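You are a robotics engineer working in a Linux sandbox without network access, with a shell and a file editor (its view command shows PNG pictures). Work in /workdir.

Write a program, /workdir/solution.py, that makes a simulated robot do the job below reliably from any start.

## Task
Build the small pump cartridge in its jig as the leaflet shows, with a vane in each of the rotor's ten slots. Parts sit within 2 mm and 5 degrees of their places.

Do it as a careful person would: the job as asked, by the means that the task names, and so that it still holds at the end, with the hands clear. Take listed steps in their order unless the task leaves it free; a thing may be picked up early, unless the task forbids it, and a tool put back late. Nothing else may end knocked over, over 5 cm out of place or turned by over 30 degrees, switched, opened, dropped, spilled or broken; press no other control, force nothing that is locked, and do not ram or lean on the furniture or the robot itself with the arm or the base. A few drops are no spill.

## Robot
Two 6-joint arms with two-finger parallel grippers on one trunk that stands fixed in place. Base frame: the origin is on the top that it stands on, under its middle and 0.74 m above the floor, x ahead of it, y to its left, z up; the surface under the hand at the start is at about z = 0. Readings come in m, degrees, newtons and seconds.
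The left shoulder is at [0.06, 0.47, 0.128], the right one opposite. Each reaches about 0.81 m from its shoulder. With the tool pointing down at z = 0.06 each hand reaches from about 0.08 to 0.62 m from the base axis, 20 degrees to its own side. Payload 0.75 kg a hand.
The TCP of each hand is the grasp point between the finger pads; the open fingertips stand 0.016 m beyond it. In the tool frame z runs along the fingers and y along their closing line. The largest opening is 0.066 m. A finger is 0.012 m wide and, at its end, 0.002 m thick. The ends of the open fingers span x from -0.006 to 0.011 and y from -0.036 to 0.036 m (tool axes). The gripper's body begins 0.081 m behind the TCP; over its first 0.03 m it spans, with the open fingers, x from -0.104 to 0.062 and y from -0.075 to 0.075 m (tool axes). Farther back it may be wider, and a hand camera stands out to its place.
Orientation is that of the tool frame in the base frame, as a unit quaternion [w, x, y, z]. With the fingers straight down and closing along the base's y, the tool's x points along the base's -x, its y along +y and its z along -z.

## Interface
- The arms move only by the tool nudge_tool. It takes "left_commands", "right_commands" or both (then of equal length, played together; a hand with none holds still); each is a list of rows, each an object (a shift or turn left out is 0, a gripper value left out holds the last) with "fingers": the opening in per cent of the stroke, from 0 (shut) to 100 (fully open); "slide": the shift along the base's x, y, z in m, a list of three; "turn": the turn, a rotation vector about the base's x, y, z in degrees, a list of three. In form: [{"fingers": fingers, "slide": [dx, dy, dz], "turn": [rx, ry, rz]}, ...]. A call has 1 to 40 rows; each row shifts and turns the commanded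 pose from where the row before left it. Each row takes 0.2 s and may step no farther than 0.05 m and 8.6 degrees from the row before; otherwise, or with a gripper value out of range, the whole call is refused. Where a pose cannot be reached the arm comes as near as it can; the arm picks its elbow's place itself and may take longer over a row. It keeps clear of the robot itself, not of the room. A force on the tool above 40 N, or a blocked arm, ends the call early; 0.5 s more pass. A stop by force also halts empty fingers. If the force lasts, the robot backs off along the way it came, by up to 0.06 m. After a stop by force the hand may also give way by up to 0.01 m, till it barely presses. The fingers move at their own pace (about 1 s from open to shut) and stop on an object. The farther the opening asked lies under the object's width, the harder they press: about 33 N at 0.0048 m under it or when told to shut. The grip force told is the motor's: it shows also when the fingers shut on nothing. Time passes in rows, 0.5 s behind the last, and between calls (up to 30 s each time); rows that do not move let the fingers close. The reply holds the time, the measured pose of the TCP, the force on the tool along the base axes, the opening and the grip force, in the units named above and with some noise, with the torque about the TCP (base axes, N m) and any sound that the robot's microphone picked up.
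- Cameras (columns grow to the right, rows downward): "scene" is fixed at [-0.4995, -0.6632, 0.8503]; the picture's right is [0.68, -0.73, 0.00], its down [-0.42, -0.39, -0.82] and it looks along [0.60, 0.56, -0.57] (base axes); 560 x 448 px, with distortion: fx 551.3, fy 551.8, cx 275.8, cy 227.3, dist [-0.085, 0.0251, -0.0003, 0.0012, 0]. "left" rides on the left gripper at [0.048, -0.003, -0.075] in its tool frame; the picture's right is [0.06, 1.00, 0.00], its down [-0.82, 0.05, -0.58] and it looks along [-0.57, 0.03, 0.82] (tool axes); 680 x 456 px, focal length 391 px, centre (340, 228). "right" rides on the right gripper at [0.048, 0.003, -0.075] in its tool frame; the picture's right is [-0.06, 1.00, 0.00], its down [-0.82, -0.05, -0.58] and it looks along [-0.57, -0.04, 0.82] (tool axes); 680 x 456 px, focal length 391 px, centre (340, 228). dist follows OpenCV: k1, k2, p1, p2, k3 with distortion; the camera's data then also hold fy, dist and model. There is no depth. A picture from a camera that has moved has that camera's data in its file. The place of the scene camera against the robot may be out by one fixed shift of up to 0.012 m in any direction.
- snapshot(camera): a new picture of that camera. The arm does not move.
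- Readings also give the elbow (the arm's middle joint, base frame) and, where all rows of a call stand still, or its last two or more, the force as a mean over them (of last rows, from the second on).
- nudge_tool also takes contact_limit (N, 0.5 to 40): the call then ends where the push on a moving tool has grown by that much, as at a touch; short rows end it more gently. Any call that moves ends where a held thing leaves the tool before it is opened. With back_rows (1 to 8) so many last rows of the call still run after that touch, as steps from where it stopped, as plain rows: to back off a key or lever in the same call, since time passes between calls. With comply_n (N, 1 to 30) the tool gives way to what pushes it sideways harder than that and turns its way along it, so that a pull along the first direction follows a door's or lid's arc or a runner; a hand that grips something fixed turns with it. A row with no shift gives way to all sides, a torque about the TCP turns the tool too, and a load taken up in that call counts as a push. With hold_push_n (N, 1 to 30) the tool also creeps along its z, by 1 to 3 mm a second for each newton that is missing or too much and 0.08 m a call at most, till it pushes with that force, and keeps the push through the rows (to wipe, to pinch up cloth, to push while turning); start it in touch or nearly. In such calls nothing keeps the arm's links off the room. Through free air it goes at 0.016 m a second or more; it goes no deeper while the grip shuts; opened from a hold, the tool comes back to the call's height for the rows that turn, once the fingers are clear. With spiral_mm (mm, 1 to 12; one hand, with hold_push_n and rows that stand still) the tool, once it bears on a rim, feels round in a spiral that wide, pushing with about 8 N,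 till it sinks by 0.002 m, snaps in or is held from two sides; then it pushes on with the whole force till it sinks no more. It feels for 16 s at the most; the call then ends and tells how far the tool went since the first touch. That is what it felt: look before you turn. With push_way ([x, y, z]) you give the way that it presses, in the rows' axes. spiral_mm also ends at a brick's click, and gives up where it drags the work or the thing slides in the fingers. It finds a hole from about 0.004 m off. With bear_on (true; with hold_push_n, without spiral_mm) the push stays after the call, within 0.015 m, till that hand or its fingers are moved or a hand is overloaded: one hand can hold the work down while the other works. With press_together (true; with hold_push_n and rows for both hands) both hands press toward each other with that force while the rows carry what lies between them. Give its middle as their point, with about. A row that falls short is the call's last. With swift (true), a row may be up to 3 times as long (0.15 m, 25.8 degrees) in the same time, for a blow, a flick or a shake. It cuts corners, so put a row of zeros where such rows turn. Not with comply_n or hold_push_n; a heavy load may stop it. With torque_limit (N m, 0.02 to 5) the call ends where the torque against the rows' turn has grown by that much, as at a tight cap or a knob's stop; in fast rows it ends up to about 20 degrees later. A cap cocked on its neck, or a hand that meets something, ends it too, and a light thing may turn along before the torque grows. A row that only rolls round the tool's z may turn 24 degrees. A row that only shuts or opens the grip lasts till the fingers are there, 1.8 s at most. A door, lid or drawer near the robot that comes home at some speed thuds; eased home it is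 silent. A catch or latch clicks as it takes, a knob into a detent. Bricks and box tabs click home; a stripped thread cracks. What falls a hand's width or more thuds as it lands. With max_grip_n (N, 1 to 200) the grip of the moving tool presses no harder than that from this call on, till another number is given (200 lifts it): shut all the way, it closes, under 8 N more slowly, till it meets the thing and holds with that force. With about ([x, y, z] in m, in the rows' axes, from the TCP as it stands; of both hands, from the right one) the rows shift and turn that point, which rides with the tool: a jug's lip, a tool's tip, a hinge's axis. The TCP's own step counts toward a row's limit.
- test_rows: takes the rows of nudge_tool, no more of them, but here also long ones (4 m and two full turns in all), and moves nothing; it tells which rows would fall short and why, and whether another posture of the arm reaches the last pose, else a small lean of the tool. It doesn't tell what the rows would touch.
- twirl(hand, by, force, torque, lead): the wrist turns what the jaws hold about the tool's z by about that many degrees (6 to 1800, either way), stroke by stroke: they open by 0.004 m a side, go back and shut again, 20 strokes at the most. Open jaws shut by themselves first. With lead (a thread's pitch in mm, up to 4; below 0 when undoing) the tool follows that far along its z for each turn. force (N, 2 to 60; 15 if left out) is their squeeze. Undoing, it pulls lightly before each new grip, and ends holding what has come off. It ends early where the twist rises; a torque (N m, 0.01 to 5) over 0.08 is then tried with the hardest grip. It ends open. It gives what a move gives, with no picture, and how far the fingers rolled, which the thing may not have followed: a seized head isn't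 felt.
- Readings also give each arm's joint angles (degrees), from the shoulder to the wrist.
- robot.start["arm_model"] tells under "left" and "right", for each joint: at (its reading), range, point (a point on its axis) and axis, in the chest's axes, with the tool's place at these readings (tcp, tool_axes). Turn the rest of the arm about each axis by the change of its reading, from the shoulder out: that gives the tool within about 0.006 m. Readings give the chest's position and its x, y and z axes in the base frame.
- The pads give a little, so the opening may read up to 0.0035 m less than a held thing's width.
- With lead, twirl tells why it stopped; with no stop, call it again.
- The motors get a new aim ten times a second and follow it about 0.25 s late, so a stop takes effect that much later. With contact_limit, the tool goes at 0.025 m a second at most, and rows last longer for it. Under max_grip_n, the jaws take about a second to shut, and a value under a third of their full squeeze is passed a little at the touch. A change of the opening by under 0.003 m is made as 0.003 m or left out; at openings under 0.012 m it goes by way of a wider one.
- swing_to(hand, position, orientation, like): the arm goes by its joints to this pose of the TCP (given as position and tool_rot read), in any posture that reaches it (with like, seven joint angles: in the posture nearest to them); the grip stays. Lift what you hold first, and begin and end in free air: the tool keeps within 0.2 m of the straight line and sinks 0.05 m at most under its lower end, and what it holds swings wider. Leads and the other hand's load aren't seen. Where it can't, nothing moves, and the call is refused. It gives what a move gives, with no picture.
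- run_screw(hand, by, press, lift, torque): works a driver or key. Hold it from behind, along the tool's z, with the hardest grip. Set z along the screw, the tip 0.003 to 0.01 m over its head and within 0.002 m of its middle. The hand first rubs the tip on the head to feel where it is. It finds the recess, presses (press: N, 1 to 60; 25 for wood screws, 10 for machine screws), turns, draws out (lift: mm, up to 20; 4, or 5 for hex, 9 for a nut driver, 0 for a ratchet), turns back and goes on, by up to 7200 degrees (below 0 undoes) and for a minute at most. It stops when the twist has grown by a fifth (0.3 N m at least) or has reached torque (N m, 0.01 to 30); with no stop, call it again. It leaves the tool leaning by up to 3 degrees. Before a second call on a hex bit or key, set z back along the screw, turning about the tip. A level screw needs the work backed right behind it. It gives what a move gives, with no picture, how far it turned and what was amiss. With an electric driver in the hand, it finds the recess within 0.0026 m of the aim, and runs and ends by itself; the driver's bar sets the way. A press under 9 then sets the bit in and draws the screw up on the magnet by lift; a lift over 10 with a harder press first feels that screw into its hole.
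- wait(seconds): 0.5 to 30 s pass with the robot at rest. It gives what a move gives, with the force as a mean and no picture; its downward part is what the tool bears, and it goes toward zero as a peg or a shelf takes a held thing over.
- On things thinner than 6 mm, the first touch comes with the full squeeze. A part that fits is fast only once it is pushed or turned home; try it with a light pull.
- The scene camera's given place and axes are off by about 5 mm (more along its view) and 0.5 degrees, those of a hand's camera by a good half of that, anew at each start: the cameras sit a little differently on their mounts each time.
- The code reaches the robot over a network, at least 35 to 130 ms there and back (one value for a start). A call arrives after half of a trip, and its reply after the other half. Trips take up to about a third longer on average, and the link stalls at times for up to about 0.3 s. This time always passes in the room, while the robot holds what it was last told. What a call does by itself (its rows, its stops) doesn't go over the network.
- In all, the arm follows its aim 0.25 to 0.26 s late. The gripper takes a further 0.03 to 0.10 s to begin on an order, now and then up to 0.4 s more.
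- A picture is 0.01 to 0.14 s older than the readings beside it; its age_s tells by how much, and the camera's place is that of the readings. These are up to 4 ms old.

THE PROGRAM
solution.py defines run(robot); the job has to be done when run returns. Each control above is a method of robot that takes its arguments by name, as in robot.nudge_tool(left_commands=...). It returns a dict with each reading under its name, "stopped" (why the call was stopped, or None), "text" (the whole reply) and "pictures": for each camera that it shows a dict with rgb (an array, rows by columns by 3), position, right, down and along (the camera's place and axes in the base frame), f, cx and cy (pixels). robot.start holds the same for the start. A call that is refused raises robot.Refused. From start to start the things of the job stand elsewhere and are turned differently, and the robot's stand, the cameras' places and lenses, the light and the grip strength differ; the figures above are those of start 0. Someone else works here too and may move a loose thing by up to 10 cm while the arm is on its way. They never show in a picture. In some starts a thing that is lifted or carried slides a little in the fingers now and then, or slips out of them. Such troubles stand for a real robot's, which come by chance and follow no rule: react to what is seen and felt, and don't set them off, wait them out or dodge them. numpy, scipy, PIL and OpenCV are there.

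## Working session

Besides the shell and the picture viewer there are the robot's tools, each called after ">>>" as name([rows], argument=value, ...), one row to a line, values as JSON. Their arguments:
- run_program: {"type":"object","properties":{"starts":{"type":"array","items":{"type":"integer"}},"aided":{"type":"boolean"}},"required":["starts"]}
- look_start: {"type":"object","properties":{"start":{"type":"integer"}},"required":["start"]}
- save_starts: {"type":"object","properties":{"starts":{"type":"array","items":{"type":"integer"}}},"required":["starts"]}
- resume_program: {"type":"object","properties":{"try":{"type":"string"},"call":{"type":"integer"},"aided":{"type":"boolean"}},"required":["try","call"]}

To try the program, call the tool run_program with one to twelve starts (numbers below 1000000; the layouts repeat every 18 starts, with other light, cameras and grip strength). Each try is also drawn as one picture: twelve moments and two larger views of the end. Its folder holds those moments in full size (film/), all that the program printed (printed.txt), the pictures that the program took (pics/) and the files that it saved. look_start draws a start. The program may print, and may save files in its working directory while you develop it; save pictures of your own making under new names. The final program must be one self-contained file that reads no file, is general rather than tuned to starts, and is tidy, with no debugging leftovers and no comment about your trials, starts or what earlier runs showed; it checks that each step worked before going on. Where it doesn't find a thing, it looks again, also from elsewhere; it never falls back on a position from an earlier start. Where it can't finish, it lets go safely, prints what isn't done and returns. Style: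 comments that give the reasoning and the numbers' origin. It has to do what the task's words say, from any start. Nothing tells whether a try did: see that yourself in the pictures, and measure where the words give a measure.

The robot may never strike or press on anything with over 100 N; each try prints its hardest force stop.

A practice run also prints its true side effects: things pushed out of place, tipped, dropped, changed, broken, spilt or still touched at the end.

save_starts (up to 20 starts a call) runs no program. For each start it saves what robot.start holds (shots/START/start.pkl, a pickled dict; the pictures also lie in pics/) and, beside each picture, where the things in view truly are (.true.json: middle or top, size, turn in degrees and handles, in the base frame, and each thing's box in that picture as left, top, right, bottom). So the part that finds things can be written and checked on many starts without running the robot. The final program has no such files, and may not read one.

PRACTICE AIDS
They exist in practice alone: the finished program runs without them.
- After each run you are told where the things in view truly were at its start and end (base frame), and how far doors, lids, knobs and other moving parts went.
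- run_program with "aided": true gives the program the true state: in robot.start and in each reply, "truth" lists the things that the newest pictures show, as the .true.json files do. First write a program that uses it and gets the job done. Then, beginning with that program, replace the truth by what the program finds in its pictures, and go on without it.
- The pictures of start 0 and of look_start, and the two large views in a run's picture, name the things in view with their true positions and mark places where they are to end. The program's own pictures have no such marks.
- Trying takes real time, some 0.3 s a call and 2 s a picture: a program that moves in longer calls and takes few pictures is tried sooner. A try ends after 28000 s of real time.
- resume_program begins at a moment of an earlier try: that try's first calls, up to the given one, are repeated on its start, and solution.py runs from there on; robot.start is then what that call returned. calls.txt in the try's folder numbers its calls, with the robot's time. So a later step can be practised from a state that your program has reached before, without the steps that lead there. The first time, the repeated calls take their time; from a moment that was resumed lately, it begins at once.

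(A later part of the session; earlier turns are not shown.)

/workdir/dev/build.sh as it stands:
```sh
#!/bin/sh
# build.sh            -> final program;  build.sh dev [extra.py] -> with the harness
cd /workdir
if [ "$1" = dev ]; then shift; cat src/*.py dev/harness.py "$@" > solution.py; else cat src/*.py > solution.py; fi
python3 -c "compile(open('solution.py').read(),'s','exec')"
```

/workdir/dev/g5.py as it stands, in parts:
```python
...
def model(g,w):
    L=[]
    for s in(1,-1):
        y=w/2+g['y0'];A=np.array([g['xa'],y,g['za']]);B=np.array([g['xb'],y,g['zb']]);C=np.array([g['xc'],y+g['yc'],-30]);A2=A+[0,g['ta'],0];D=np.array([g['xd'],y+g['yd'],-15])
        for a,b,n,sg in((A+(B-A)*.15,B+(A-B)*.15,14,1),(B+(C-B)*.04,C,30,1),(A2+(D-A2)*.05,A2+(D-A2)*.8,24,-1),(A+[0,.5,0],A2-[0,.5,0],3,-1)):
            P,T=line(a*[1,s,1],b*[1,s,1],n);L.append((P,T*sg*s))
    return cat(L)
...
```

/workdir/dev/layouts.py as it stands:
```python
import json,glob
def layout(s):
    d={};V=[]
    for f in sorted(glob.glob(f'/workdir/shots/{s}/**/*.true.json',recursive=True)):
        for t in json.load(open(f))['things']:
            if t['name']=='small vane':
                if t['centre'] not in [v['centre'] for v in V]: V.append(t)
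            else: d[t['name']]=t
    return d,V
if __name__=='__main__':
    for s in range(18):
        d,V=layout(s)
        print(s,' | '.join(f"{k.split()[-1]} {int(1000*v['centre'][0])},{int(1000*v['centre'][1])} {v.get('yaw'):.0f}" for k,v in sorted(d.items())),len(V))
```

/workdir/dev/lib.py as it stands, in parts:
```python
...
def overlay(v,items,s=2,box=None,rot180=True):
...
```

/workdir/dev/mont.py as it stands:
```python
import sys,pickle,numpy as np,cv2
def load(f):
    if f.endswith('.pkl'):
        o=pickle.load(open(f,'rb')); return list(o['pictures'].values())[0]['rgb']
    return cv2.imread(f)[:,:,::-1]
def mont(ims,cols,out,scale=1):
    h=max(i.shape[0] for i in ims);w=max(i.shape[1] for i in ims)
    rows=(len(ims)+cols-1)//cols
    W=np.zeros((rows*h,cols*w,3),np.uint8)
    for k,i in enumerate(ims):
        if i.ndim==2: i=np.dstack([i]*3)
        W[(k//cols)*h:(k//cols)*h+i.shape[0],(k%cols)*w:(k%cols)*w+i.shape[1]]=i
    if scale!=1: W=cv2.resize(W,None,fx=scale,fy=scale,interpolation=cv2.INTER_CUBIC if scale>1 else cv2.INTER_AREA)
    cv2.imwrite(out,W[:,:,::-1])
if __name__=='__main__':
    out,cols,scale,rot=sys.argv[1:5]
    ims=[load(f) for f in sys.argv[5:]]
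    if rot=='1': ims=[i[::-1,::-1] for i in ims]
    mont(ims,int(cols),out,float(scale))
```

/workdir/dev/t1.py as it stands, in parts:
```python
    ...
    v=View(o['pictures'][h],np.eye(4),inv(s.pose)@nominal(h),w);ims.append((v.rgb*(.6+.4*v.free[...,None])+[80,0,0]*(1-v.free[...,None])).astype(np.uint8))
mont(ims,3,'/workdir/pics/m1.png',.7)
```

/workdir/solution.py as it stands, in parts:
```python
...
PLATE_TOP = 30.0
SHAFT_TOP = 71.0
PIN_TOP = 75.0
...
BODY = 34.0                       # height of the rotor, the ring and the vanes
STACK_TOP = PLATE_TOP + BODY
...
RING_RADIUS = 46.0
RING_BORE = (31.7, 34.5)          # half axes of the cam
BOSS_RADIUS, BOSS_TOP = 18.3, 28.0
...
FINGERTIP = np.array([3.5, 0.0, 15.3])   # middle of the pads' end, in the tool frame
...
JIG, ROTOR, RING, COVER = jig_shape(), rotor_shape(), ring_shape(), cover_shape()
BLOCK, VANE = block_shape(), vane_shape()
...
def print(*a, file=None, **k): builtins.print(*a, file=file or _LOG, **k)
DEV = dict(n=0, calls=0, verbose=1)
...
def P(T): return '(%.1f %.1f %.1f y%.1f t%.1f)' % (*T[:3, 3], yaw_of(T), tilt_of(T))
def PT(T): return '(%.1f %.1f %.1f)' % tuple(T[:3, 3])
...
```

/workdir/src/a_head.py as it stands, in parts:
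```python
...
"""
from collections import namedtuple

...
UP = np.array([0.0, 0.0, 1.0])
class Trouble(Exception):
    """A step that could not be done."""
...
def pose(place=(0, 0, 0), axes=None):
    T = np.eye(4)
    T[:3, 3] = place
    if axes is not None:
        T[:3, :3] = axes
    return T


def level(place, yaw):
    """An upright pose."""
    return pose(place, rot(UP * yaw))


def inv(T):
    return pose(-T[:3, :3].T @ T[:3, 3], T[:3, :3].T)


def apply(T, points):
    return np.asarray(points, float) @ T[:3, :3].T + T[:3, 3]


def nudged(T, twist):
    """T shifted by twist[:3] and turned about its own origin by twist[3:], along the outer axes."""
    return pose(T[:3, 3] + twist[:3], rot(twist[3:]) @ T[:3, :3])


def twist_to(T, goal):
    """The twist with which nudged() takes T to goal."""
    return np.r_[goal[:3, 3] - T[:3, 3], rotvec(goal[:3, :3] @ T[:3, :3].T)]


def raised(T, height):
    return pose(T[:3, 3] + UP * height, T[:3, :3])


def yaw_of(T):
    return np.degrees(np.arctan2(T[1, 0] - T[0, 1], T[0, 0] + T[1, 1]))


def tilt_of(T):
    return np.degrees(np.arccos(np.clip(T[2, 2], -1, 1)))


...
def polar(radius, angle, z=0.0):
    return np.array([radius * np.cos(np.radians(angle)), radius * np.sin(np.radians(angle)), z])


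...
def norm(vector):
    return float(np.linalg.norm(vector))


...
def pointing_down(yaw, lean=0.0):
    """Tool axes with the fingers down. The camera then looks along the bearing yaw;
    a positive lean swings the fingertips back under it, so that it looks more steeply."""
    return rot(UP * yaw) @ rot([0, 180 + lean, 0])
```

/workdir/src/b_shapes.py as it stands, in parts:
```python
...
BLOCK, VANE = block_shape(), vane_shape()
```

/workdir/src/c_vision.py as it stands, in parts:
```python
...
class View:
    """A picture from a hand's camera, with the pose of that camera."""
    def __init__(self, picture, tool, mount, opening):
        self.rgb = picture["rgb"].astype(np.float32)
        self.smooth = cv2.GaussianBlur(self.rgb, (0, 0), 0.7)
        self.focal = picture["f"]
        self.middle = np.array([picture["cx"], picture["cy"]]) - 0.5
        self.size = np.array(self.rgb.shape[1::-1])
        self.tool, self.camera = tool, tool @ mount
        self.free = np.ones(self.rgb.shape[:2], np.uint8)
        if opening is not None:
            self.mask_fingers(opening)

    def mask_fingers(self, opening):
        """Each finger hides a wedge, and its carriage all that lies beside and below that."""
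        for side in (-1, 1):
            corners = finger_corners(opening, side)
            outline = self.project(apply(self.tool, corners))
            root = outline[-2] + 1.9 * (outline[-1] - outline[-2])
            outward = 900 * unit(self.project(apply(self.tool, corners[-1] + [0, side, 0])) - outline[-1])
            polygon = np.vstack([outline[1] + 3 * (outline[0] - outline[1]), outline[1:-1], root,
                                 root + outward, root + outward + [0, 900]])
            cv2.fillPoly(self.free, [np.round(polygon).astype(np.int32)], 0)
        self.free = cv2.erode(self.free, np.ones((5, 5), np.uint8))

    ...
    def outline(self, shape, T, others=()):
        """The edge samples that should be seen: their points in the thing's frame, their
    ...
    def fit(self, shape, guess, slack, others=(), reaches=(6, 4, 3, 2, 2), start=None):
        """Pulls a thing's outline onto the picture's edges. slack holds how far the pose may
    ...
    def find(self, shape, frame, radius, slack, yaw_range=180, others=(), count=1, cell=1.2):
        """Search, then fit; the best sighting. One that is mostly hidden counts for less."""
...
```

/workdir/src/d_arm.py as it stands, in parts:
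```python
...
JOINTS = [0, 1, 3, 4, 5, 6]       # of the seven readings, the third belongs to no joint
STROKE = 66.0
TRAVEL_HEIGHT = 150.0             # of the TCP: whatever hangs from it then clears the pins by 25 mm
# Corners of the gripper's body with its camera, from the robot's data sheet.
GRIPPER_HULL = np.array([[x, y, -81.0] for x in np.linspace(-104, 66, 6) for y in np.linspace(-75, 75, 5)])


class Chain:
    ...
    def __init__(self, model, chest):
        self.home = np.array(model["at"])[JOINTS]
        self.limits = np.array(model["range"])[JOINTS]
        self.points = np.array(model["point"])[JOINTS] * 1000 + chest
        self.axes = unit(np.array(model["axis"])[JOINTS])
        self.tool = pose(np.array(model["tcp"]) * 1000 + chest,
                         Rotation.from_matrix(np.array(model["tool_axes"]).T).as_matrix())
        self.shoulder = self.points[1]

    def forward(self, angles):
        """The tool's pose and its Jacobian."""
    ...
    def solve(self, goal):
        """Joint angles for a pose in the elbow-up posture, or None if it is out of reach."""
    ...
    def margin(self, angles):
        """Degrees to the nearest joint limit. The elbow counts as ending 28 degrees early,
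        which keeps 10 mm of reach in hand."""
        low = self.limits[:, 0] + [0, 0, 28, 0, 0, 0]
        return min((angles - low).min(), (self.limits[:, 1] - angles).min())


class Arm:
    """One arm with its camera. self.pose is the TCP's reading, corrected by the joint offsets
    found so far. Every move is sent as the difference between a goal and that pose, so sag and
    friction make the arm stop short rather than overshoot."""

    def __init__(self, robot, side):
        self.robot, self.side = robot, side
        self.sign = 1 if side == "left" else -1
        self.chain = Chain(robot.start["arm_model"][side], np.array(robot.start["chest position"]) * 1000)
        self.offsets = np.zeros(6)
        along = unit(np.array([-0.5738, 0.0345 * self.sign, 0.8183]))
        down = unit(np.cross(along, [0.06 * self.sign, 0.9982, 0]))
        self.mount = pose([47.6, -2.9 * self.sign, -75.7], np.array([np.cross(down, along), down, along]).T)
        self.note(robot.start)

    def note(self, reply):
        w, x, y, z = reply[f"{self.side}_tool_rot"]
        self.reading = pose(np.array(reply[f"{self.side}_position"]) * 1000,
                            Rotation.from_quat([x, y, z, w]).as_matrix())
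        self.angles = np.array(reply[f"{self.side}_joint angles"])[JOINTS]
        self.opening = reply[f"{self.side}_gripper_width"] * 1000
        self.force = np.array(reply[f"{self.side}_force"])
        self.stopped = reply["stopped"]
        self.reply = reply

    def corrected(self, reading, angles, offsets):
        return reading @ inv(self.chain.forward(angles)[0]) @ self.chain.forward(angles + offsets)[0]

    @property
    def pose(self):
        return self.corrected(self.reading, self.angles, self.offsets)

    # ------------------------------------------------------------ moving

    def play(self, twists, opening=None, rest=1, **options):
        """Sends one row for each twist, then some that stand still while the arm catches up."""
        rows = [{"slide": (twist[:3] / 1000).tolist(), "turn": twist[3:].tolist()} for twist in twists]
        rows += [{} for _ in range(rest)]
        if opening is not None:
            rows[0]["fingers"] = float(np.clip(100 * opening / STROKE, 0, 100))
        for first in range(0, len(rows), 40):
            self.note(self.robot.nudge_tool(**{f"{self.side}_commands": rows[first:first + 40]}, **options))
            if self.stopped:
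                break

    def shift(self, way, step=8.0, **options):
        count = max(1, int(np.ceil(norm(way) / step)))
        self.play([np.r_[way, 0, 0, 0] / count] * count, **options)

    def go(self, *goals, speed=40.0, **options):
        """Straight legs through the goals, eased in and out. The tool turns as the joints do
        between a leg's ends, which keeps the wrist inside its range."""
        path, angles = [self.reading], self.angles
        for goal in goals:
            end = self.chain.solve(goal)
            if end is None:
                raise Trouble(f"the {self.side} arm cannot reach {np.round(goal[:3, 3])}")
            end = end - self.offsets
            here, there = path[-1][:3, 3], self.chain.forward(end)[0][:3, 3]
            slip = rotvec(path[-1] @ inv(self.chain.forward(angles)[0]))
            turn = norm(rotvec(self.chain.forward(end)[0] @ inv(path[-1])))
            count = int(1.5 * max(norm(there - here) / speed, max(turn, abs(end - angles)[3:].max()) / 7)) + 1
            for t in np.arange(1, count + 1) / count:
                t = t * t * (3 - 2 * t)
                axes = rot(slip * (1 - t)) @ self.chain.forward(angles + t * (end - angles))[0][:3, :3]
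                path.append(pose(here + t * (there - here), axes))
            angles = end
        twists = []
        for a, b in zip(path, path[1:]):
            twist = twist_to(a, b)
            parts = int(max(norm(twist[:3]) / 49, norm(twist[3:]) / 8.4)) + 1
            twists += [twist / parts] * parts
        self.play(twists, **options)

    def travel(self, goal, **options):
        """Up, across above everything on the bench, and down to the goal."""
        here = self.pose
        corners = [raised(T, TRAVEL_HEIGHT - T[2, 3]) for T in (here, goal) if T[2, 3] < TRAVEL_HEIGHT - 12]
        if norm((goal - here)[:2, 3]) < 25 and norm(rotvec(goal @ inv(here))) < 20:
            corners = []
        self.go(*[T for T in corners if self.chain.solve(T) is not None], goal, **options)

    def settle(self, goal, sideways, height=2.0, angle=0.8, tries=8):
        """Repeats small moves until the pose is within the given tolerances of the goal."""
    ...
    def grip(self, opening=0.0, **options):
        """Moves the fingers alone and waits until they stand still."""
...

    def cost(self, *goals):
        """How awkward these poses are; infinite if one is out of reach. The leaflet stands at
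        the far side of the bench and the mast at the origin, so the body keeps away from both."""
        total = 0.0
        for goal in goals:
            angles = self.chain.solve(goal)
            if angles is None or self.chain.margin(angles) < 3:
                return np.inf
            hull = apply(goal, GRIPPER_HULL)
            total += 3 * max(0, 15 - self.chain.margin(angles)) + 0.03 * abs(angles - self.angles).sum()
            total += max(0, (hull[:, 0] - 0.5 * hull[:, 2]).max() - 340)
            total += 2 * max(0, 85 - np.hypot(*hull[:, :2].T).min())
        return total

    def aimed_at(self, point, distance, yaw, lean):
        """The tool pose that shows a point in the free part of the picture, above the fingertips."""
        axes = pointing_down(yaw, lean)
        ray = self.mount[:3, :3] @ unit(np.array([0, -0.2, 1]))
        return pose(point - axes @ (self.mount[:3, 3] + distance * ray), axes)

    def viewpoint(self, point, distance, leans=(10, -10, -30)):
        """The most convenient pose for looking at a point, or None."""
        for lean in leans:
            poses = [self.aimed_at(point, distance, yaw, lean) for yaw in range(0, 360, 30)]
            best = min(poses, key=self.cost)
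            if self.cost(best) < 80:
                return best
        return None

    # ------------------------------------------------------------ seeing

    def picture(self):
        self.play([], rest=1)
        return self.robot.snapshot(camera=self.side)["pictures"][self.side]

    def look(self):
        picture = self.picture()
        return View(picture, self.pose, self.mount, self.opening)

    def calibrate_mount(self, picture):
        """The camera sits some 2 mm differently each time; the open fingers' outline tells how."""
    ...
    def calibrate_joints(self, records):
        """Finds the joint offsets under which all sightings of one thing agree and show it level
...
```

```bash
cd /workdir
python3 - <<'E'
p='src/d_arm.py';s=open(p).read()
s=s.replace('''# Corners of the gripper's body with its camera, from the robot's data sheet.
GRIPPER_HULL = np.array([[x, y, -81.0] for x in np.linspace(-104, 66, 6) for y in np.linspace(-75, 75, 5)])
''','''BASE_LIMIT = 77.5                 # turned a degree less than this, an arm meets the robot's body


def gripper_hull(opening):
    """Points on the outside of the gripper, in the tool frame: body and camera from the robot's
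    data sheet, the fingers as the camera shows them."""
    body = [[x, y, z] for x in np.linspace(-104, 62, 7) for y in np.linspace(-75, 75, 7) for z in (-81, -111)]
    camera = [[66, y, -70] for y in (-20, 0, 20)]
    fingers = [[x, side * (opening / 2 + y), z] for side in (-1, 1)
               for x, y, z in ((-2, 2, 15), (9, 2, 15), (-12, 15, -15), (14, 15, -15), (-20, 35, -45), (22, 35, -45))]
    return np.array(body + camera + fingers)
''')
s=s.replace('''        self.limits = np.array(model["range"])[JOINTS]
''','''        self.limits = np.array(model["range"])[JOINTS]
        self.limits[0, 1] = BASE_LIMIT
        self.limits[2, 0] += 28   # a little bend in the elbow keeps 10 mm of reach in hand
''')
old=s[s.index('        """Degrees to the nearest joint limit.'):s.index("class Arm:")]
s=s.replace(old,'''        """Degrees to the nearest joint limit."""
        return min((angles - self.limits[:, 0]).min(), (self.limits[:, 1] - angles).min())


''')
s=s.replace('''        self.stopped = reply["stopped"]
''','''        self.stopped = reply["stopped"] or next((reply[key] for key in reply if "out of reach" in key), None)
''')
old=s[s.index('        """Straight legs through the goals'):s.index("        twists = []\n        for a, b in zip(path")]
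s=s.replace(old,'''        """Legs through the goals, eased in and out. A short leg is straight. A long one swings as
        the joints do, which keeps them inside their ranges, but its height changes evenly."""
        path, angles = [self.reading], self.angles
        for goal in goals:
            end = self.chain.solve(goal)
            if end is None:
                raise Trouble(f"the {self.side} arm cannot reach {np.round(goal[:3, 3])}")
            end = end - self.offsets
            here, there = path[-1], self.chain.forward(end)[0]
            rounding = twist_to(self.chain.forward(angles)[0], here)
            way = twist_to(here, there)
            count = int(1.5 * max(norm(way[:3]) / speed, max(norm(way[3:]), *abs(end - angles)[3:]) / 7)) + 1
            for t in np.arange(1, count + 1) / count:
                t = t * t * (3 - 2 * t)
                T = nudged(self.chain.forward(angles + t * (end - angles))[0], rounding * (1 - t))
                even = slice(0 if norm(way[:2]) < 40 else 2, 3)
                T[even, 3] = here[even, 3] + t * way[even]
                path.append(T)
            angles = end
''')
old=s[s.index('    def cost(self, *goals):'):s.index("    def aimed_at(")]
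s=s.replace(old,'''    def strain(self, goal):
        """How awkward a pose is for the joints; infinite if it is out of reach."""
        angles = self.chain.solve(goal)
        if angles is None:
            return np.inf
        margin = self.chain.margin(angles - self.offsets)
        return np.inf if margin < 2.5 else 2 * max(0, 8 - margin) + 0.02 * abs(angles - self.angles).sum()

''')
old=s[s.index('    def viewpoint('):s.index("    # ------------------------------------------------------------ seeing")]
s=s.replace(old,'')
open(p,'w').write(s)

p='src/c_vision.py';s=open(p).read()
s=s.replace('''        self.tool, self.camera = tool, tool @ mount
''','''        self.tool, self.mount = tool, mount
''').replace('''    def mask_fingers(''','''    @property
    def camera(self):
        return self.tool @ self.mount

    def foreseen(self, tool):
        """The same view from another pose of the tool, to tell what would be seen from there."""
        view = copy.copy(self)
        view.tool = tool
        return view

    def mask_fingers(''')
open(p,'w').write(s)
p='src/a_head.py';s=open(p).read()
s=s.replace("from collections","import copy\nfrom collections");open(p,'w').write(s)
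E
cat > src/e_bench.py <<'E'

# ---------------------------------------------------------------- keeping track of the bench

ROUGH = [20, 20, 10, 4, 4, 10]      # slack of a fit before the arm is calibrated
LEVEL = [20, 20, 5, 0.7, 0.7, 10]   # and after, for a thing that stands on the bench
GOOD = 0.55                         # true fits score 0.6 to 0.9, wrong ones 0.5 at the most
# Spots to look at, likely ones first; a picture from 330 mm shows about 130 mm round each.
SURVEY = {"left": [(260, 120), (260, 300), (110, 160), (390, 150), (390, 320), (110, 340), (260, 470), (400, 470)],
          "right": [(240, -100), (380, -50), (130, -150), (140, 0), (260, -250)]}
# What the gripper has to keep clear of: half sizes of a box, the radius of a rim round it, its top.
BULK = {"jig": (0, 0, 46, PIN_TOP), "rotor": (0, 0, 31, BODY), "ring": (0, 0, 46, BODY),
        "cover": (0, 0, 46, BOSS_TOP), "block": (24, 62, 0, 38), "mast": (0, 0, 40, 500)}


class Bench:
    """Knows where things were last seen, and finds them again."""

    def __init__(self, robot):
        self.arms = [Arm(robot, "left"), Arm(robot, "right")]
        self.places = {"mast": np.eye(4)}
        self.active = None

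    def use(self, arm):
        """Sends the other arm out of the way."""
        if self.active is not arm:
            for other in self.arms:
                if other is not arm:
                    other.play([])
                    other.travel(pose([250, 390 * other.sign, 240], pointing_down(0)))
            self.active = arm
            arm.play([])

    def cost(self, arm, goal, opening=STROKE, ignoring=()):
        """How awkward a pose is: for the joints, and by how near the gripper comes to things.
        The leaflet leans back at the far side of the bench, so reaching there costs too."""
        hull = apply(goal, gripper_hull(opening))
        total = arm.strain(goal) + 0.5 * max(0, (hull[:, 0] - 0.5 * hull[:, 2]).max() - 370)
        for name, place in self.places.items():
            if name not in ignoring:
                *half, rim, top = BULK[name]
                local = apply(inv(place), hull)
                beside = np.linalg.norm(np.maximum(abs(local[:, :2]) - half, 0), axis=1) - rim
                total += 4 * max(0, 15 - np.maximum(beside, local[:, 2] - top).min())
        return total

    def viewpoint(self, arm, point, distance):
        """The most convenient pose for looking at a point, or None."""
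        options = [(self.cost(arm, T) + 0.3 * abs(lean - 10), T) for lean in (10, -10, -30) for yaw in range(0, 360, 30)
                   for T in [arm.aimed_at(point, distance, yaw, lean)]]
        cost, best = min(options, key=lambda option: option[0])
        return best if cost < 80 else None

    def survey(self, shapes):
        """Looks over the bench, spot by spot, until all the shapes are found."""
        missing = list(shapes)
        for arm in sorted(self.arms, key=lambda arm: arm is not (self.active or self.arms[0])):
            for x, y in SURVEY[arm.side]:
                goal = self.viewpoint(arm, np.array([x, y, 20.0]), 330) if missing else None
                if goal is None:
                    continue
                self.use(arm)
                arm.travel(goal, opening=STROKE)
                view = arm.look()
                for shape in list(missing):
                    sighting = view.find(shape, level((x, y, 0), 0), 220, ROUGH, count=4, cell=2.0)
                    if sighting.score > 0.62 and sighting.seen > 0.5 * len(shape.edges):
                        self.places[shape.name] = level(sighting.pose[:3, 3] * [1, 1, 0], yaw_of(sighting.pose))
                        missing.remove(shape)
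        if missing:
            raise Trouble("cannot find the " + ", ".join(shape.name for shape in missing))

    def calibrate(self, arm, shape):
        """Looks at one thing from several sides to find the arm's joint offsets."""
        self.use(arm)
        records, used = [], []
        for distance in (230, 200, 190, 200, 160):
            middle = apply(self.places[shape.name], UP * shape.faces[-1])
            poses = [arm.aimed_at(middle, distance, yaw, lean) for lean in (10, -10, -25) for yaw in range(0, 360, 30)]

            def dullness(T):
                """Views from places and turns far apart tell the most."""
                apart = [norm(twist_to(T, other) * [1, 1, 1, 0.5, 0.5, 0.5]) for other in used]
                return self.cost(arm, T) - 0.3 * min(apart + [120])
            used.append(min(poses, key=dullness))
            if self.cost(arm, used[-1]) > 80:
                continue
            arm.travel(used[-1], opening=STROKE)
            view = arm.look()
            sighting = view.find(shape, self.places[shape.name], 60, ROUGH, yaw_range=12, count=2, cell=1.5)
            if sighting.score > GOOD:
                records.append((arm.reading, arm.angles, inv(view.tool) @ sighting.pose))
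                self.places[shape.name] = arm.calibrate_joints(records)
        if len(records) < 3:
            raise Trouble(f"the {arm.side} camera does not show the {shape.name} well")
        arm.calibrated = True

E
cat > src/f_parts.py <<'E'

# ---------------------------------------------------------------- rotor, ring and cover

# depth: how far the fingertips reach below the gripped top; width: what the fingers close on;
# seat: height of its underside when built in; entry: the height at which it first meets the jig
Part = namedtuple("Part", "shape top depth width opening seat entry")
PARTS = [Part(ROTOR, BODY, 18.0, 62.0, STROKE, PLATE_TOP, SHAFT_TOP),
         Part(RING, BODY, 13.0, 13.0, 30.0, PLATE_TOP, PIN_TOP),
         Part(COVER, BOSS_TOP, 11.0, 36.6, 52.0, STACK_TOP, PIN_TOP)]
Plan = namedtuple("Plan", "cost arm grasp turn")


def grasp_at(point, depth, yaw, lean):
    """The tool pose that has the pads reach depth below a point on a thing's top."""
    axes = pointing_down(yaw, lean)
    return pose(point - UP * depth / 2 - axes @ (FINGERTIP - UP * depth / 2), axes)


def grasps_for(part):
    """Ways to hold a part, in its own frame. Rotor and boss are held across; the ring is too wide
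    for that and is held by its wall. The tool may lean about the line along which it closes."""
    for lean in (0, 10, -10, 18, -18, 25, -25, 32, -32):
        for yaw in range(0, 360, 15):
            if part.shape is not RING:
                yield grasp_at(UP * part.top, part.depth, yaw, lean), 0.5 * abs(lean)
                continue
            for side in (-90, 90):
                way = polar(1, yaw + side)
                wall = (RING_RADIUS + 1 / norm(way[:2] / RING_BORE)) / 2
                yield grasp_at(UP * part.top + way * wall, part.depth, yaw, lean), 0.5 * abs(lean) + 6 * abs(way[0])


class Builder(Bench):

    def __init__(self, robot):
        super().__init__(robot)
        self.built = []

    def stack(self, jig):
        """The parts that already sit in the jig, as bodies that hide others."""
        return [(part.shape, jig @ pose(UP * part.seat)) for part in self.built]

    def plan(self, part):
        """The best arm, grasp and turn for taking a part from its place to the jig."""
        place, jig, name = self.places[part.shape.name], self.places["jig"], part.shape.name
        best = Plan(np.inf, None, None, None)
        for arm in self.arms:
            if norm(place[:2, 3] - arm.chain.shoulder[:2]) > 680:
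                continue
            for grasp, cost in grasps_for(part):
                cost += (arm is not self.active) * 5
                if cost < best.cost:
                    cost += self.cost(arm, place @ grasp, part.opening, [name])
                if cost < best.cost:
                    cost += arm.strain(raised(place @ grasp, 80))
                for turn in np.arange(90 if part.shape is ROTOR else 0, 450, part.shape.period):
                    if cost >= best.cost:
                        break
                    goal = jig @ level(UP * part.seat, turn) @ grasp
                    if part.shape is ROTOR and abs((inv(jig) @ goal)[0, 1]) > 0.6:
                        continue    # the fingers would come down on the pins
                    total = cost + self.cost(arm, goal, part.opening, [name, "jig"]) + arm.strain(raised(goal, 60))
                    if total < best.cost:
                        best = Plan(total, arm, grasp, turn)
        if best.arm is None:
            raise Trouble(f"no arm reaches both the {name} and the jig")
        return best

    def ready(self, arm):
        self.use(arm)
        if not arm.calibrated:
            self.calibrate(arm, JIG)

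    def take(self, part):
        """Returns the plan and the part's pose in the tool frame once it is lifted."""
        shape = part.shape
        plan = self.plan(part)
        arm = plan.arm
        self.ready(arm)
        goal = self.viewpoint(arm, apply(self.places[shape.name], UP * part.top), 190)
        arm.travel(goal, opening=STROKE)
        self.places[shape.name] = arm.look().find(shape, self.places[shape.name], 120, LEVEL, count=3, cell=1.5).pose
        plan = self.plan(part)
        arm = plan.arm
        print('PLAN', shape.name, plan.cost, arm.side, plan.turn, 'lean', 180 - tilt_of(plan.grasp))
        arm.travel(raised(self.places[shape.name] @ plan.grasp, part.depth + 35), opening=part.opening)
        place = arm.look().find(shape, self.places[shape.name], 15, LEVEL, yaw_range=5).pose
        goal = place @ plan.grasp
        arm.settle(raised(goal, part.depth + 6), 0.8)
        arm.shift(twist_to(arm.pose, goal)[:3], step=4)
        arm.settle(goal, 1.5, 1.5, 2, tries=2)
        print('at grasp', twist_to(goal, arm.pose))
        arm.grip()
        print('gripped', arm.opening, twist_to(goal, arm.pose), arm.force)
        held = inv(arm.pose) @ place
        arm.shift(UP * 45, step=6)
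        view = arm.look()
        sighting = view.fit(shape, view.tool @ held, [2, 2, 2, 3, 3, 3], reaches=(12, 8, 6, 4, 3, 2, 2))
        print('held', arm.opening, twist_to(view.tool @ held, sighting.pose), arm.force, PT(arm.pose))
        return plan, inv(view.tool) @ sighting.pose, view

    def fit_in(self, part):
        plan, held, view = self.take(part)
        arm, shape = plan.arm, part.shape
        del self.places[shape.name]

        def above(jig, height):
            return jig @ level(UP * height, plan.turn) @ inv(held)

        def blindness(T):
            seen = view.foreseen(T).outline(JIG, self.places["jig"], self.stack(self.places["jig"]) + [(shape, T @ held)])[0]
            return self.cost(arm, T) - len(seen) / 2 + 0.2 * norm(T[:2, 3] - over[:2, 3])
        over = above(self.places["jig"], PIN_TOP + 20)
        arm.travel(min((nudged(over, np.r_[polar(far, angle, high), 0, 0, 0]) for far in (60, 90, 120)
                        for angle in range(0, 360, 30) for high in (0, 30)), key=blindness))
        view = arm.look()
        sighting = view.fit(shape, view.tool @ held, [2, 2, 2, 3, 3, 3], reaches=(12, 8, 6, 4, 3, 2, 2))
        print('held', arm.opening, twist_to(view.tool @ held, sighting.pose))
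        held = inv(view.tool) @ sighting.pose
        jig = self.see_jig(view, [(shape, sighting.pose)])
        arm.go(above(jig, part.entry + 14), speed=20)
        arm.look()
        arm.settle(above(jig, part.entry + 3), 0.5, 1.5, 0.6)
        print('entry', twist_to(above(jig, part.entry + 3), arm.pose), arm.force)
        stop = part.seat + (part.depth + 2 if shape is RING else 0)
        for height in (part.entry - 6, max(stop, part.entry - 18), stop, stop - 2):
            arm.shift(twist_to(arm.pose, above(jig, height))[:3], step=2)
            print('down', height, twist_to(above(jig, height), arm.pose), arm.force)
            if twist_to(above(jig, height), arm.pose)[2] > 4.5:
                arm.look()
                arm.play([], rest=10, hold_push_n=8, spiral_mm=4)
                print('spiral', twist_to(above(jig, height), arm.pose), [l for l in arm.reply['text'].split('\n') if not l.startswith(('left_', 'right_', 'chest'))])
        arm.look()
        arm.grip(part.opening if shape is not RING else 21)
        print('released', twist_to(above(jig, stop), arm.pose))
        arm.shift(UP * 45, step=6)
        self.built.append(part)
        arm.travel(self.viewpoint(arm, apply(jig, UP * STACK_TOP), 170), opening=STROKE)
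        view = arm.look()
        jig = self.see_jig(view)
        seated = view.find(shape, jig @ level(UP * part.seat, plan.turn), 6, [1, 1, 5, 2, 2, 10], others=[(JIG, jig)])
        print('SEATED', shape.name, P(inv(jig) @ seated.pose), seated.score)
        if shape is ROTOR:
            self.rotor_yaw = yaw_of(inv(jig) @ seated.pose)

    def see_jig(self, view, others=()):
        jig = self.places["jig"]
        others = self.stack(jig) + list(others)
        self.places["jig"] = view.fit(JIG, jig, [4, 4, 4, 0.7, 0.7, 1.5], others, reaches=(16, 12, 8, 6, 4, 3, 2, 2)).pose
        return self.places["jig"]

E
sed -i 's/        self.offsets = np.zeros(6)/        self.offsets, self.calibrated = np.zeros(6), False/' src/d_arm.py
cat > dev/x3.py <<'E'
def run(robot):
    b=Builder(robot)
    try:
        for a in b.arms: print('mount',a.calibrate_mount(robot.start['pictures'][a.side]),a.mount[:3,3])
        DEV['verbose']=0
        b.survey([JIG,ROTOR,RING,COVER,BLOCK]);print({k:P(v) for k,v in b.places.items()})
        DEV['verbose']=1
        for part in PARTS[:2]: b.fit_in(part)
        pickle.dump(b.places,open('places.pkl','wb'))
        print('time',b.active.reply['time_s'],time.process_time())
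        L,R=b.arms
        b.use(L);L.travel(pose([260,130,200],pointing_down(0)),opening=10);R.play([]);R.go(R.aimed_at(np.array([260,130,260.]),260,80,-60),opening=66);R.look();L.grip(66);R.look()
        L.go(pose([260,130,200],pointing_down(90)));R.look();L.go(pose([260,130,200],pointing_down(-90)));R.look()
    except Exception: print(traceback.format_exc())
E
dev/build.sh dev dev/x3.py; cat > dev/t3.py <<'E'
from lib import *
from layouts import layout
class R: start=pickle.load(open('/workdir/shots/0/start.pkl','rb'))
JIGS={4:(270,0),10:(220,-50),16:(170,0)}
def bench(s,cls=None):
    d,V=layout(s);b=(cls or Builder)(R);b.active=b.arms[0]
    for k,n in(('jig','outlet plate'),('rotor','slotted rotor'),('ring','small cam ring'),('cover','inlet cover'),('block','vane block')):
        if n in d: b.places[k]=level(np.r_[d[n]['centre'][:2],0]*1000,d[n]['yaw']+(0 if k=='rotor' else 90))
    if s in JIGS: b.places['jig']=level((*JIGS[s],0),0)
    if s==16: b.places['block']=level((79,-150,0),6)
    return b
if __name__=='__main__':
  for s in range(18):
    b=bench(s);out=[];t=time.time()
    for p in PARTS:
        try:
            pl=b.plan(p);G=b.places[p.shape.name]@pl.grasp;out.append('%s %s c%.0f lean%.0f'%(p.shape.name,pl.arm.side,pl.cost,np.degrees(np.arcsin(-G[2,0]))))
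        except Trouble as e: out.append(str(e))
        del b.places[p.shape.name]
    print(s,' | '.join(out),'%.1fs'%(time.time()-t))
E
cd dev && python3 t3.py
```

```text
0 rotor left c9 lean0 | ring left c19 lean-18 | cover left c30 lean-10 2.4s
1 rotor left c67 lean-10 | ring left c12 lean0 | cover left c32 lean-10 1.1s
2 rotor left c37 lean-32 | ring left c44 lean0 | cover left c10 lean0 2.0s
3 rotor left c11 lean0 | ring left c14 lean0 | cover left c14 lean0 1.3s
4 rotor right c46 lean-10 | ring left c8 lean0 | cover left c33 lean0 1.9s
5 rotor left c33 lean-32 | ring left c13 lean0 | cover left c10 lean0 1.8s
6 rotor left c7 lean0 | ring left c8 lean0 | cover left c46 lean-10 0.9s
7 rotor left c10 lean0 | ring left c17 lean0 | cover left c28 lean-10 2.0s
8 rotor left c8 lean0 | ring left c10 lean0 | cover left c42 lean0 1.0s
9 rotor left c35 lean-10 | ring left c18 lean10 | cover left c23 lean-18 1.7s
10 rotor right c15 lean0 | ring left c27 lean-32 | cover left c20 lean18 4.5s
11 rotor left c11 lean0 | ring left c14 lean0 | cover left c44 lean-10 1.4s
12 rotor left c11 lean0 | ring left c26 lean-25 | cover left c26 lean-10 3.5s
13 rotor left c37 lean-32 | ring left c9 lean0 | cover left c65 lean-10 1.7s
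14 rotor left c14 lean0 | ring left c13 lean0 | cover left c41 lean-32 1.9s
15 rotor left c41 lean-18 | ring left c9 lean0 | cover left c42 lean0 1.5s
16 rotor left c20 lean-18 | ring left c22 lean-10 | cover left c15 lean-18 5.2s
17 rotor left c9 lean0 | ring left c23 lean-10 | cover left c19 lean0 2.1s
```

>>> run_program(starts=[6,0])

```text
start 6: the program ran to its end; ended at 316 s after 163 calls; force stops 0; side effects: none; picture: runs/013_start6/film.png
truly, at the start (base frame, m): slotted rotor middle [0.291, 0.164, 0.017], turned -179.0 degrees; small cam ring middle [0.256, 0.321, 0.017], turned -69.0 degrees; inlet cover middle [0.421, 0.179, 0.014], turned 174.0 degrees; small vane middle [0.171, -0.055, 0.021], turned -38.0 degrees; small vane middle [0.134, -0.102, 0.021], turned -38.0 degrees; small vane middle [0.115, -0.125, 0.021], turned -38.0 degrees; small vane middle [0.096, -0.149, 0.021], turned -38.0 degrees; small vane middle [0.182, -0.102, 0.021], turned -38.0 degrees; outlet plate middle [0.27, 0.05, 0.041], turned -90.0 degrees; leaflet middle [0.604, -0.055, 0.133], turned -91.0 degrees; vane block middle [0.148, -0.114, 0.008], turned -128.0 degrees; box of nitrile gloves middle [0.62, -0.48, 0.033], turned -98.0 degrees
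truly, at the end (base frame, m): slotted rotor middle [0.27, 0.05, 0.049], turned 157.0 degrees; small cam ring middle [0.297, 0.057, 0.069], turned -76.0 degrees; inlet cover middle [0.421, 0.179, 0.014], turned 174.0 degrees; small vane middle [0.171, -0.055, 0.021], turned -38.0 degrees; small vane middle [0.134, -0.102, 0.021], turned -38.0 degrees; small vane middle [0.115, -0.125, 0.021], turned -38.0 degrees; small vane middle [0.096, -0.149, 0.021], turned -38.0 degrees; small vane middle [0.182, -0.102, 0.021], turned -38.0 degrees; small vane middle [0.163, -0.125, 0.021], turned -38.0 degrees; small vane middle [0.145, -0.149, 0.021], turned -38.0 degrees; small vane middle [0.126, -0.172, 0.021], turned -38.0 degrees; outlet plate middle [0.27, 0.05, 0.041], turned -90.0 degrees; vane block middle [0.148, -0.114, 0.008], turned -128.0 degrees; leaflet middle [0.604, -0.055, 0.133], turned -91.0 degrees

start 0: the program ran to its end; ended at 273 s after 152 calls; force stops 0; side effects: none; picture: runs/013_start0/film.png
truly, at the start (base frame, m): slotted rotor middle [0.333, 0.179, 0.017], turned 109.0 degrees; small cam ring middle [0.122, 0.123, 0.017], turned 135.0 degrees; inlet cover middle [0.39, 0.047, 0.014], turned 22.0 degrees; small vane middle [0.156, -0.067, 0.021], turned 19.0 degrees; small vane middle [0.166, -0.096, 0.021], turned 19.0 degrees; small vane middle [0.175, -0.124, 0.021], turned 19.0 degrees; small vane middle [0.185, -0.152, 0.021], turned 19.0 degrees; small vane middle [0.195, -0.181, 0.021], turned 19.0 degrees; small vane middle [0.192, -0.055, 0.021], turned 19.0 degrees; small vane middle [0.201, -0.083, 0.021], turned 19.0 degrees; small vane middle [0.211, -0.112, 0.021], turned 19.0 degrees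; small vane middle [0.221, -0.14, 0.021], turned 19.0 degrees; small vane middle [0.231, -0.168, 0.021], turned 19.0 degrees; outlet plate middle [0.27, 0.05, 0.041], turned -90.0 degrees; leaflet middle [0.573, 0.087, 0.133], turned -91.0 degrees; vane block middle [0.193, -0.118, 0.008], turned -71.0 degrees
truly, at the end (base frame, m): slotted rotor middle [0.27, 0.05, 0.049], turned 158.0 degrees; small cam ring middle [0.27, 0.05, 0.049], turned 87.0 degrees; inlet cover middle [0.39, 0.047, 0.014], turned 22.0 degrees; small vane middle [0.156, -0.067, 0.021], turned 19.0 degrees; small vane middle [0.166, -0.096, 0.021], turned 19.0 degrees; small vane middle [0.175, -0.124, 0.021], turned 19.0 degrees; small vane middle [0.185, -0.152, 0.021], turned 19.0 degrees; small vane middle [0.195, -0.181, 0.021], turned 19.0 degrees; small vane middle [0.192, -0.055, 0.021], turned 19.0 degrees; small vane middle [0.201, -0.083, 0.021], turned 19.0 degrees; small vane middle [0.211, -0.112, 0.021], turned 19.0 degrees; small vane middle [0.221, -0.14, 0.021], turned 19.0 degrees; small vane middle [0.231, -0.168, 0.021], turned 19.0 degrees; outlet plate middle [0.27, 0.05, 0.041], turned -93.0 degrees; vane block middle [0.193, -0.118, 0.008], turned -71.0 degrees; leaflet middle [0.573, 0.087, 0.133], turned -91.0 degrees
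```

```bash
cd /workdir && cut -c1-260 runs/013_start6/log.txt; echo; cut -c1-260 runs/013_start0/log.txt
```

```text
 v0 fit fingers (-1.8 -1.2 -1.3 y0.3 t0.3) sc 0.95 n114
mount True [ 49.25  -2.3  -74.48]
 v0 fit fingers (0.8 2.0 -1.3 y-0.1 t0.1) sc 0.96 n114
mount True [ 46.77   1.24 -74.36]
{'mast': '(0.0 0.0 0.0 y0.0 t0.0)', 'jig': '(272.5 60.2 0.0 y-0.7 t0.0)', 'rotor': '(296.2 174.1 -0.0 y0.6 t0.0)', 'cover': '(426.5 187.2 0.0 y82.8 t0.0)', 'ring': '(257.5 332.0 -0.0 y20.3 t0.0)', 'block': '(138.4 -111.3 0.0 y-37.2 t0.0)'}
 v10 find jig (271.5 58.5 1.3 y-0.9 t1.4) sc 0.85 n380
 v11 find jig (274.2 49.5 1.0 y-0.5 t0.3) sc 0.89 n409
 v12 find jig (273.4 48.5 6.1 y0.2 t0.4) sc 0.86 n382
 v13 find jig (272.6 48.4 5.1 y-0.2 t0.2) sc 0.87 n412
 v14 find jig (272.9 48.8 5.4 y0.1 t0.2) sc 0.90 n397
 v15 find rotor (294.7 161.8 1.3 y1.4 t0.3) sc 0.77 n291
PLAN rotor 5.659744192961962 left 342.0 lean 0.0
 v16 find rotor (294.8 162.3 2.3 y1.4 t0.7) sc 0.70 n285
at grasp [-0.88  0.22 -0.82  0.07  0.09 -0.1 ]
gripped 61.6 [-0.98  0.32 -1.1  -0.03  0.04 -0.09] [ 1.1 -2.1  5.9]
 v17 fit rotor (288.2 170.9 29.7 y1.5 t2.8) sc 0.62 n263
held 61.6 [-0.64  0.45 -0.31 -0.35  0.23  0.33] [  0.2  -1.8 -12.8] (286.6 167.3 60.2)
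 v18 fit rotor (355.6 90.1 135.7 y-17.2 t1.2) sc 0.68 n261
held 61.6 [-0.04  0.22 -0.11  0.86 -1.02  0.51]
 v18 fit jig (273.4 47.0 14.4 y1.3 t0.8) sc 0.08 n385
entry [ 0.64 -1.06 -1.64 -0.25  0.05 -0.05] [ 2.5 -5.2 -7.2]
down 65.0 [ 0.78 -1.35  2.78 -0.55 -0.14 -0.03] [  5.6 -11.   -4.7]
down 53.0 [ 0.37  0.23  6.6  -0.94 -0.48 -0.01] [ 4.1 -7.3  2.1]
 !! t150.9 left stopped in row 10 (left hand): it sank and bears again, or is held from two sides; the commanded pose is now the measured one {} (270.1 47.1 75.5)
spiral [ -1.38   2.11 -22.57  -1.88  -0.96   0.07] ['time_s: 150.9', "left joints allow a turn about the tool's z of: [80.0, -260.0]", 'the left tool went since the first touch: [-0.0018, 0.0019, -0.0292]', 'stopped in row 10 (left hand): it sank and bears aga
down 30.0 [-1.39  2.16 -1.41 -1.58 -0.76 -0.04] [-3.8  7.7 -5.3]
down 28.0 [-1.17  1.94 -1.76 -1.05 -0.52 -0.05] [-6.3 10.6 -7.1]
released [-1.2   2.36 -3.97 -0.93 -0.49 -0.06]
 v22 fit jig (272.7 48.5 5.4 y0.1 t0.1) sc 0.86 n262
 v22 find rotor (272.6 48.3 35.0 y-17.8 t0.8) sc 0.77 n283
SEATED rotor (-0.2 -0.2 29.6 y-18.0 t0.7) 0.7738881742108309
 v23 find ring (260.8 319.5 1.6 y21.0 t0.2) sc 0.76 n308
PLAN ring 10.431295351877685 left 0 lean 0.0
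 v24 find ring (260.8 319.4 1.8 y20.5 t0.1) sc 0.78 n208
at grasp [-1.28 -0.29 -1.34 -0.06 -0.09  0.31]
gripped 11.9 [-1.06  0.03 -2.35 -0.09  0.02  1.23] [-0.9  0.3  3.7]
 v25 fit ring (250.1 324.3 35.4 y17.1 t3.0) sc 0.59 n127
held 11.9 [-2.22 -0.02 -0.85  0.46  0.17 -2.63] [  1.4   0.1 -14.4] (235.6 360.1 71.8)
 v26 fit ring (309.5 101.9 127.7 y0.1 t0.5) sc 0.60 n127
held 11.9 [-0.01  0.33  0.03  0.54 -0.09  0.37]
 v26 fit jig (273.7 49.3 5.2 y0.1 t0.3) sc 0.66 n218
entry [-0.1   0.28 -2.15  0.17  0.05  0.52] [ -0.4  -0.8 -10.9]
down 69.0 [ 1.12 -4.05  7.14 -0.85 -0.55  0.53] [ 3.4 -5.7 -5.8]
 !! t210.8 left stopped in row 10 (left hand): it sank and bears again, or is held from two sides; the commanded pose is now the measured one {} (280.3 80.6 101.8)
spiral [10.18 -8.37 -6.65 -2.43 -1.2   0.35] ['time_s: 210.8', "left joints allow a turn about the tool's z of: [50.0, -290.0]", 'the left tool went since the first touch: [0.008, -0.0028, -0.0083]', 'stopped in row 10 (left hand): it sank and bears again, or 
down 57.0 [ 7.76 -3.03  5.04 -3.44 -1.89  1.52] [  8.8 -11.3   6.2]
spiral [ 6.46 -0.76  2.81 -2.04 -2.54  6.1 ] ['time_s: 231.1', "left joints allow a turn about the tool's z of: [60.0, -280.0]", 'the left tool went since the first touch: [-0.0015, 0.002, -0.002]']
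down 45.0 [ 6.22 -0.01 14.23 -3.4  -3.14  6.71] [ 9.9  2.7 16.6]
spiral [10.43 -2.3  14.53 -1.16 -1.45  3.1 ] ['time_s: 251.6', "left joints allow a turn about the tool's z of: [60.0, -290.0]", 'the left tool went since the first touch: [0.0043, -0.0022, 0.0001]']
down 43.0 [11.77 -1.61 14.97 -2.73 -2.64  3.02] [ 2.9 13.7 25.1]
spiral [17.08  0.21 12.54 -1.29 -1.02 -2.06] ['time_s: 272.2', "left joints allow a turn about the tool's z of: [50.0, -290.0]", 'the left tool went since the first touch: [0.0053, 0.0019, -0.0023]']
released [21.85  3.03 10.53 -1.17 -1.14 -1.49]
 v33 fit jig (272.9 48.5 5.5 y-0.0 t0.2) sc 0.50 n126
 v33 find ring (278.0 45.1 36.1 y-80.2 t0.5) sc 0.17 n287
SEATED ring (5.0 -3.4 30.6 y-80.1 t0.3) 0.17156172473920142
time 281.1 9.510261642

 v0 fit fingers (0.6 -0.4 -0.4 y-0.1 t0.2) sc 0.96 n114
mount True [ 47.23  -2.61 -75.17]
 v0 fit fingers (-1.0 3.6 3.6 y-0.1 t0.2) sc 0.95 n114
mount True [ 48.77  -0.33 -79.26]
{'mast': '(0.0 0.0 0.0 y0.0 t0.0)', 'jig': '(263.7 64.0 0.0 y0.2 t0.0)', 'rotor': '(328.5 194.1 -0.0 y1.6 t0.0)', 'cover': '(384.4 61.9 -0.0 y-67.8 t0.0)', 'ring': '(116.2 130.1 -0.0 y45.1 t0.0)', 'block': '(184.8 -113.8 0.0 y17.4 t0.0)'}
 v10 find jig (269.6 63.4 -3.1 y1.2 t2.6) sc 0.86 n373
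 v11 find jig (277.8 47.0 0.8 y1.0 t0.6) sc 0.86 n398
 v12 find jig (281.8 48.9 6.1 y-0.1 t0.5) sc 0.82 n359
 v13 find jig (281.9 52.8 3.4 y-0.0 t0.2) sc 0.89 n383
 v14 find jig (280.0 53.1 3.2 y-0.1 t0.8) sc 0.90 n398
 v15 find rotor (342.3 181.3 1.0 y1.5 t0.6) sc 0.74 n291
PLAN rotor 7.421149650687456 left 414.0 lean 0.0
 v16 find rotor (342.8 181.7 2.6 y1.3 t0.5) sc 0.71 n284
at grasp [-0.03 -0.56 -0.47 -0.18 -0.   -0.17]
gripped 61.800000000000004 [ 0.07 -0.46 -0.67 -0.19 -0.   -0.17] [-0.1  1.   5.5]
 v17 fit rotor (335.4 188.0 27.1 y1.2 t1.4) sc 0.67 n263
held 61.5 [ 0.09 -0.57 -0.98 -1.11 -0.29 -0.08] [  2.2  -0.8 -12. ] (336.2 183.5 58.5)
 v18 fit rotor (209.0 95.7 136.6 y54.1 t2.9) sc 0.65 n263
held 61.5 [ 0.02 -0.11 -0.05 -0.56  0.16  0.53]
 v18 fit jig (282.8 48.3 -3.4 y-0.1 t0.5) sc 0.06 n394
entry [ 0.48  0.15  2.86 -0.39 -0.23 -0.06] [ 5.2 -8.2 17.8]
down 65.0 [ -4.11   4.29 -16.91   1.77   1.25  -0.27] [ 4.7 -7.4  0.6]
down 53.0 [-3.91  3.89 -9.1   3.1   2.03 -0.3 ] [-3.4  5.2 -7. ]
down 30.0 [-3.41  3.42  5.4   3.82  2.39 -0.79] [-7.9 14.8  4. ]
spiral [-2.79  3.42  3.71  3.67  2.33  2.08] ['time_s: 153.7', "left joints allow a turn about the tool's z of: [200.0, -140.0]", 'the left tool went since the first touch: [0.0005, -0.0001, -0.0016]']
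down 28.0 [-2.28  3.11  5.51  3.84  2.15  3.05] [-8.6 20.8 11.7]
spiral [-1.88  2.84  4.41  4.56  2.52  4.01] ['time_s: 172.8', "left joints allow a turn about the tool's z of: [200.0, -140.0]", 'the left tool went since the first touch: [0.0003, -0.0001, -0.0014]']
released [-2.08  2.97  2.27  4.57  2.88  4.12]
 v23 fit jig (279.4 53.1 3.6 y-0.1 t0.6) sc 0.82 n308
 v23 find rotor (279.7 53.5 33.8 y52.4 t1.2) sc 0.76 n285
SEATED rotor (0.3 0.7 30.2 y52.4 t0.6) 0.7630955330175229
 v24 find ring (131.8 123.4 -0.9 y44.1 t0.5) sc 0.73 n295
PLAN ring 17.51520040672469 left 0 lean 18.0
 v25 find ring (132.4 123.3 -0.7 y45.3 t0.6) sc 0.76 n146
at grasp [-0.34  0.2   1.33 -0.24  0.1  -0.31]
gripped 12.3 [ 0.36  0.1   0.87 -0.38 -0.23 -0.52] [ 1.8 -0.3  5.2]
 v26 fit ring (130.4 130.1 25.3 y46.1 t1.1) sc 0.58 n106
held 12.3 [ 0.38 -1.58 -1.23 -2.11 -0.79  1.02] [  0.3  -0.8 -13.3] (158.6 100.9 62.7)
 v27 fit ring (337.2 147.9 134.5 y0.8 t2.8) sc 0.63 n106
held 12.3 [ 0.08 -0.17 -0.32 -0.36  0.01 -0.05]
 v27 fit jig (280.6 52.5 4.7 y-0.3 t0.3) sc 0.75 n238
entry [-0.13  0.22  0.4   0.14  0.02 -0.27] [  1.   -2.  -14.1]
down 69.0 [ 0.3  -0.6   4.84 -0.15 -0.22  0.1 ] [  9.5 -16.6  -6.3]
 !! t225.3 left stopped in row 10 (left hand): it sank and bears again, or is held from two sides; the commanded pose is now the measured one {} (278.2 12.7 79.7)
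spiral [ -1.02   1.04 -31.47  -2.55  -1.98  -0.71] ['time_s: 225.3', "left joints allow a turn about the tool's z of: [50.0, -290.0]", 'the left tool went since the first touch: [-0.0002, -0.0001, -0.0133]', 'stopped in row 10 (left hand): it sank and bears ag
down 57.0 [ -1.93   1.2  -15.87  -1.72  -1.62  -1.38] [ -7.4   8.5 -20.9]
down 45.0 [-1.81  1.67 -1.85 -1.01 -1.28 -1.22] [-10.4  15.3 -21.5]
down 43.0 [-1.35  1.17  1.21 -0.42 -1.15 -1.18] [-11.8  18.4 -17.7]
released [-2.15  0.77 -1.51 -0.48 -1.03 -1.63]
 v31 fit jig (280.5 52.5 3.5 y0.1 t0.6) sc 0.69 n126
 v31 find ring (280.5 52.6 32.6 y-2.5 t1.3) sc 0.51 n292
SEATED ring (0.2 0.3 29.1 y-2.6 t1.1) 0.5090140422511173
time 239.4 11.122565733
```

```bash
cd /workdir && cat >> dev/lib.py <<'E'
SH={s.name:s for s in(JIG,ROTOR,RING,COVER,BLOCK,VANE)}
def view(run,n):
    d=pickle.load(open(f'/workdir/runs/{run}/v{n:03d}.pkl','rb'))
    v=View(dict(rgb=cv2.imdecode(d['jpg'],1),f=d['f'],cx=340,cy=228),d['tool'],d['mount'],d['opening']);v.d=d;return v
def fits(run,n): return [(SH[k],T,sc) for m,k,T,sc in pickle.load(open(f'/workdir/runs/{run}/fits.pkl','rb')) if m==n and k in SH]
def P(T): return '(%.1f %.1f %.1f y%.1f t%.1f)' % (*T[:3, 3], yaw_of(T), tilt_of(T))
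E
cat > dev/show.py <<'E'
"""show.py cols scale [box] run:n,n,n run:n ... (n with r suffix: raw)"""
from lib import *
cols=int(sys.argv[1]);sc=float(sys.argv[2]);ims=[];box=(0,0,680,456)
for a in sys.argv[3:]:
    if ':' not in a: box=tuple(map(int,a.split(',')));continue
    run,ns=a.split(':')
    for n in ns.split(','):
        raw=n.endswith('r');n=int(n.rstrip('r'));v=view(run,n);F=[] if raw else fits(run,n)
        im=overlay(v,[(s,T,[(a,b) for a,b,_ in F if a is not s]) for s,T,_ in F],sc,box);cv2.putText(im,str(n),(4,16),0,.55,(255,0,255),2);ims.append(im)
mont(ims,cols,'/workdir/pics/m1.png')
E
python3 dev/show.py 3 0.75 013_start6:17,18,19,25,26,27 013_start0:18,27,28
```

```text
(no output)
```

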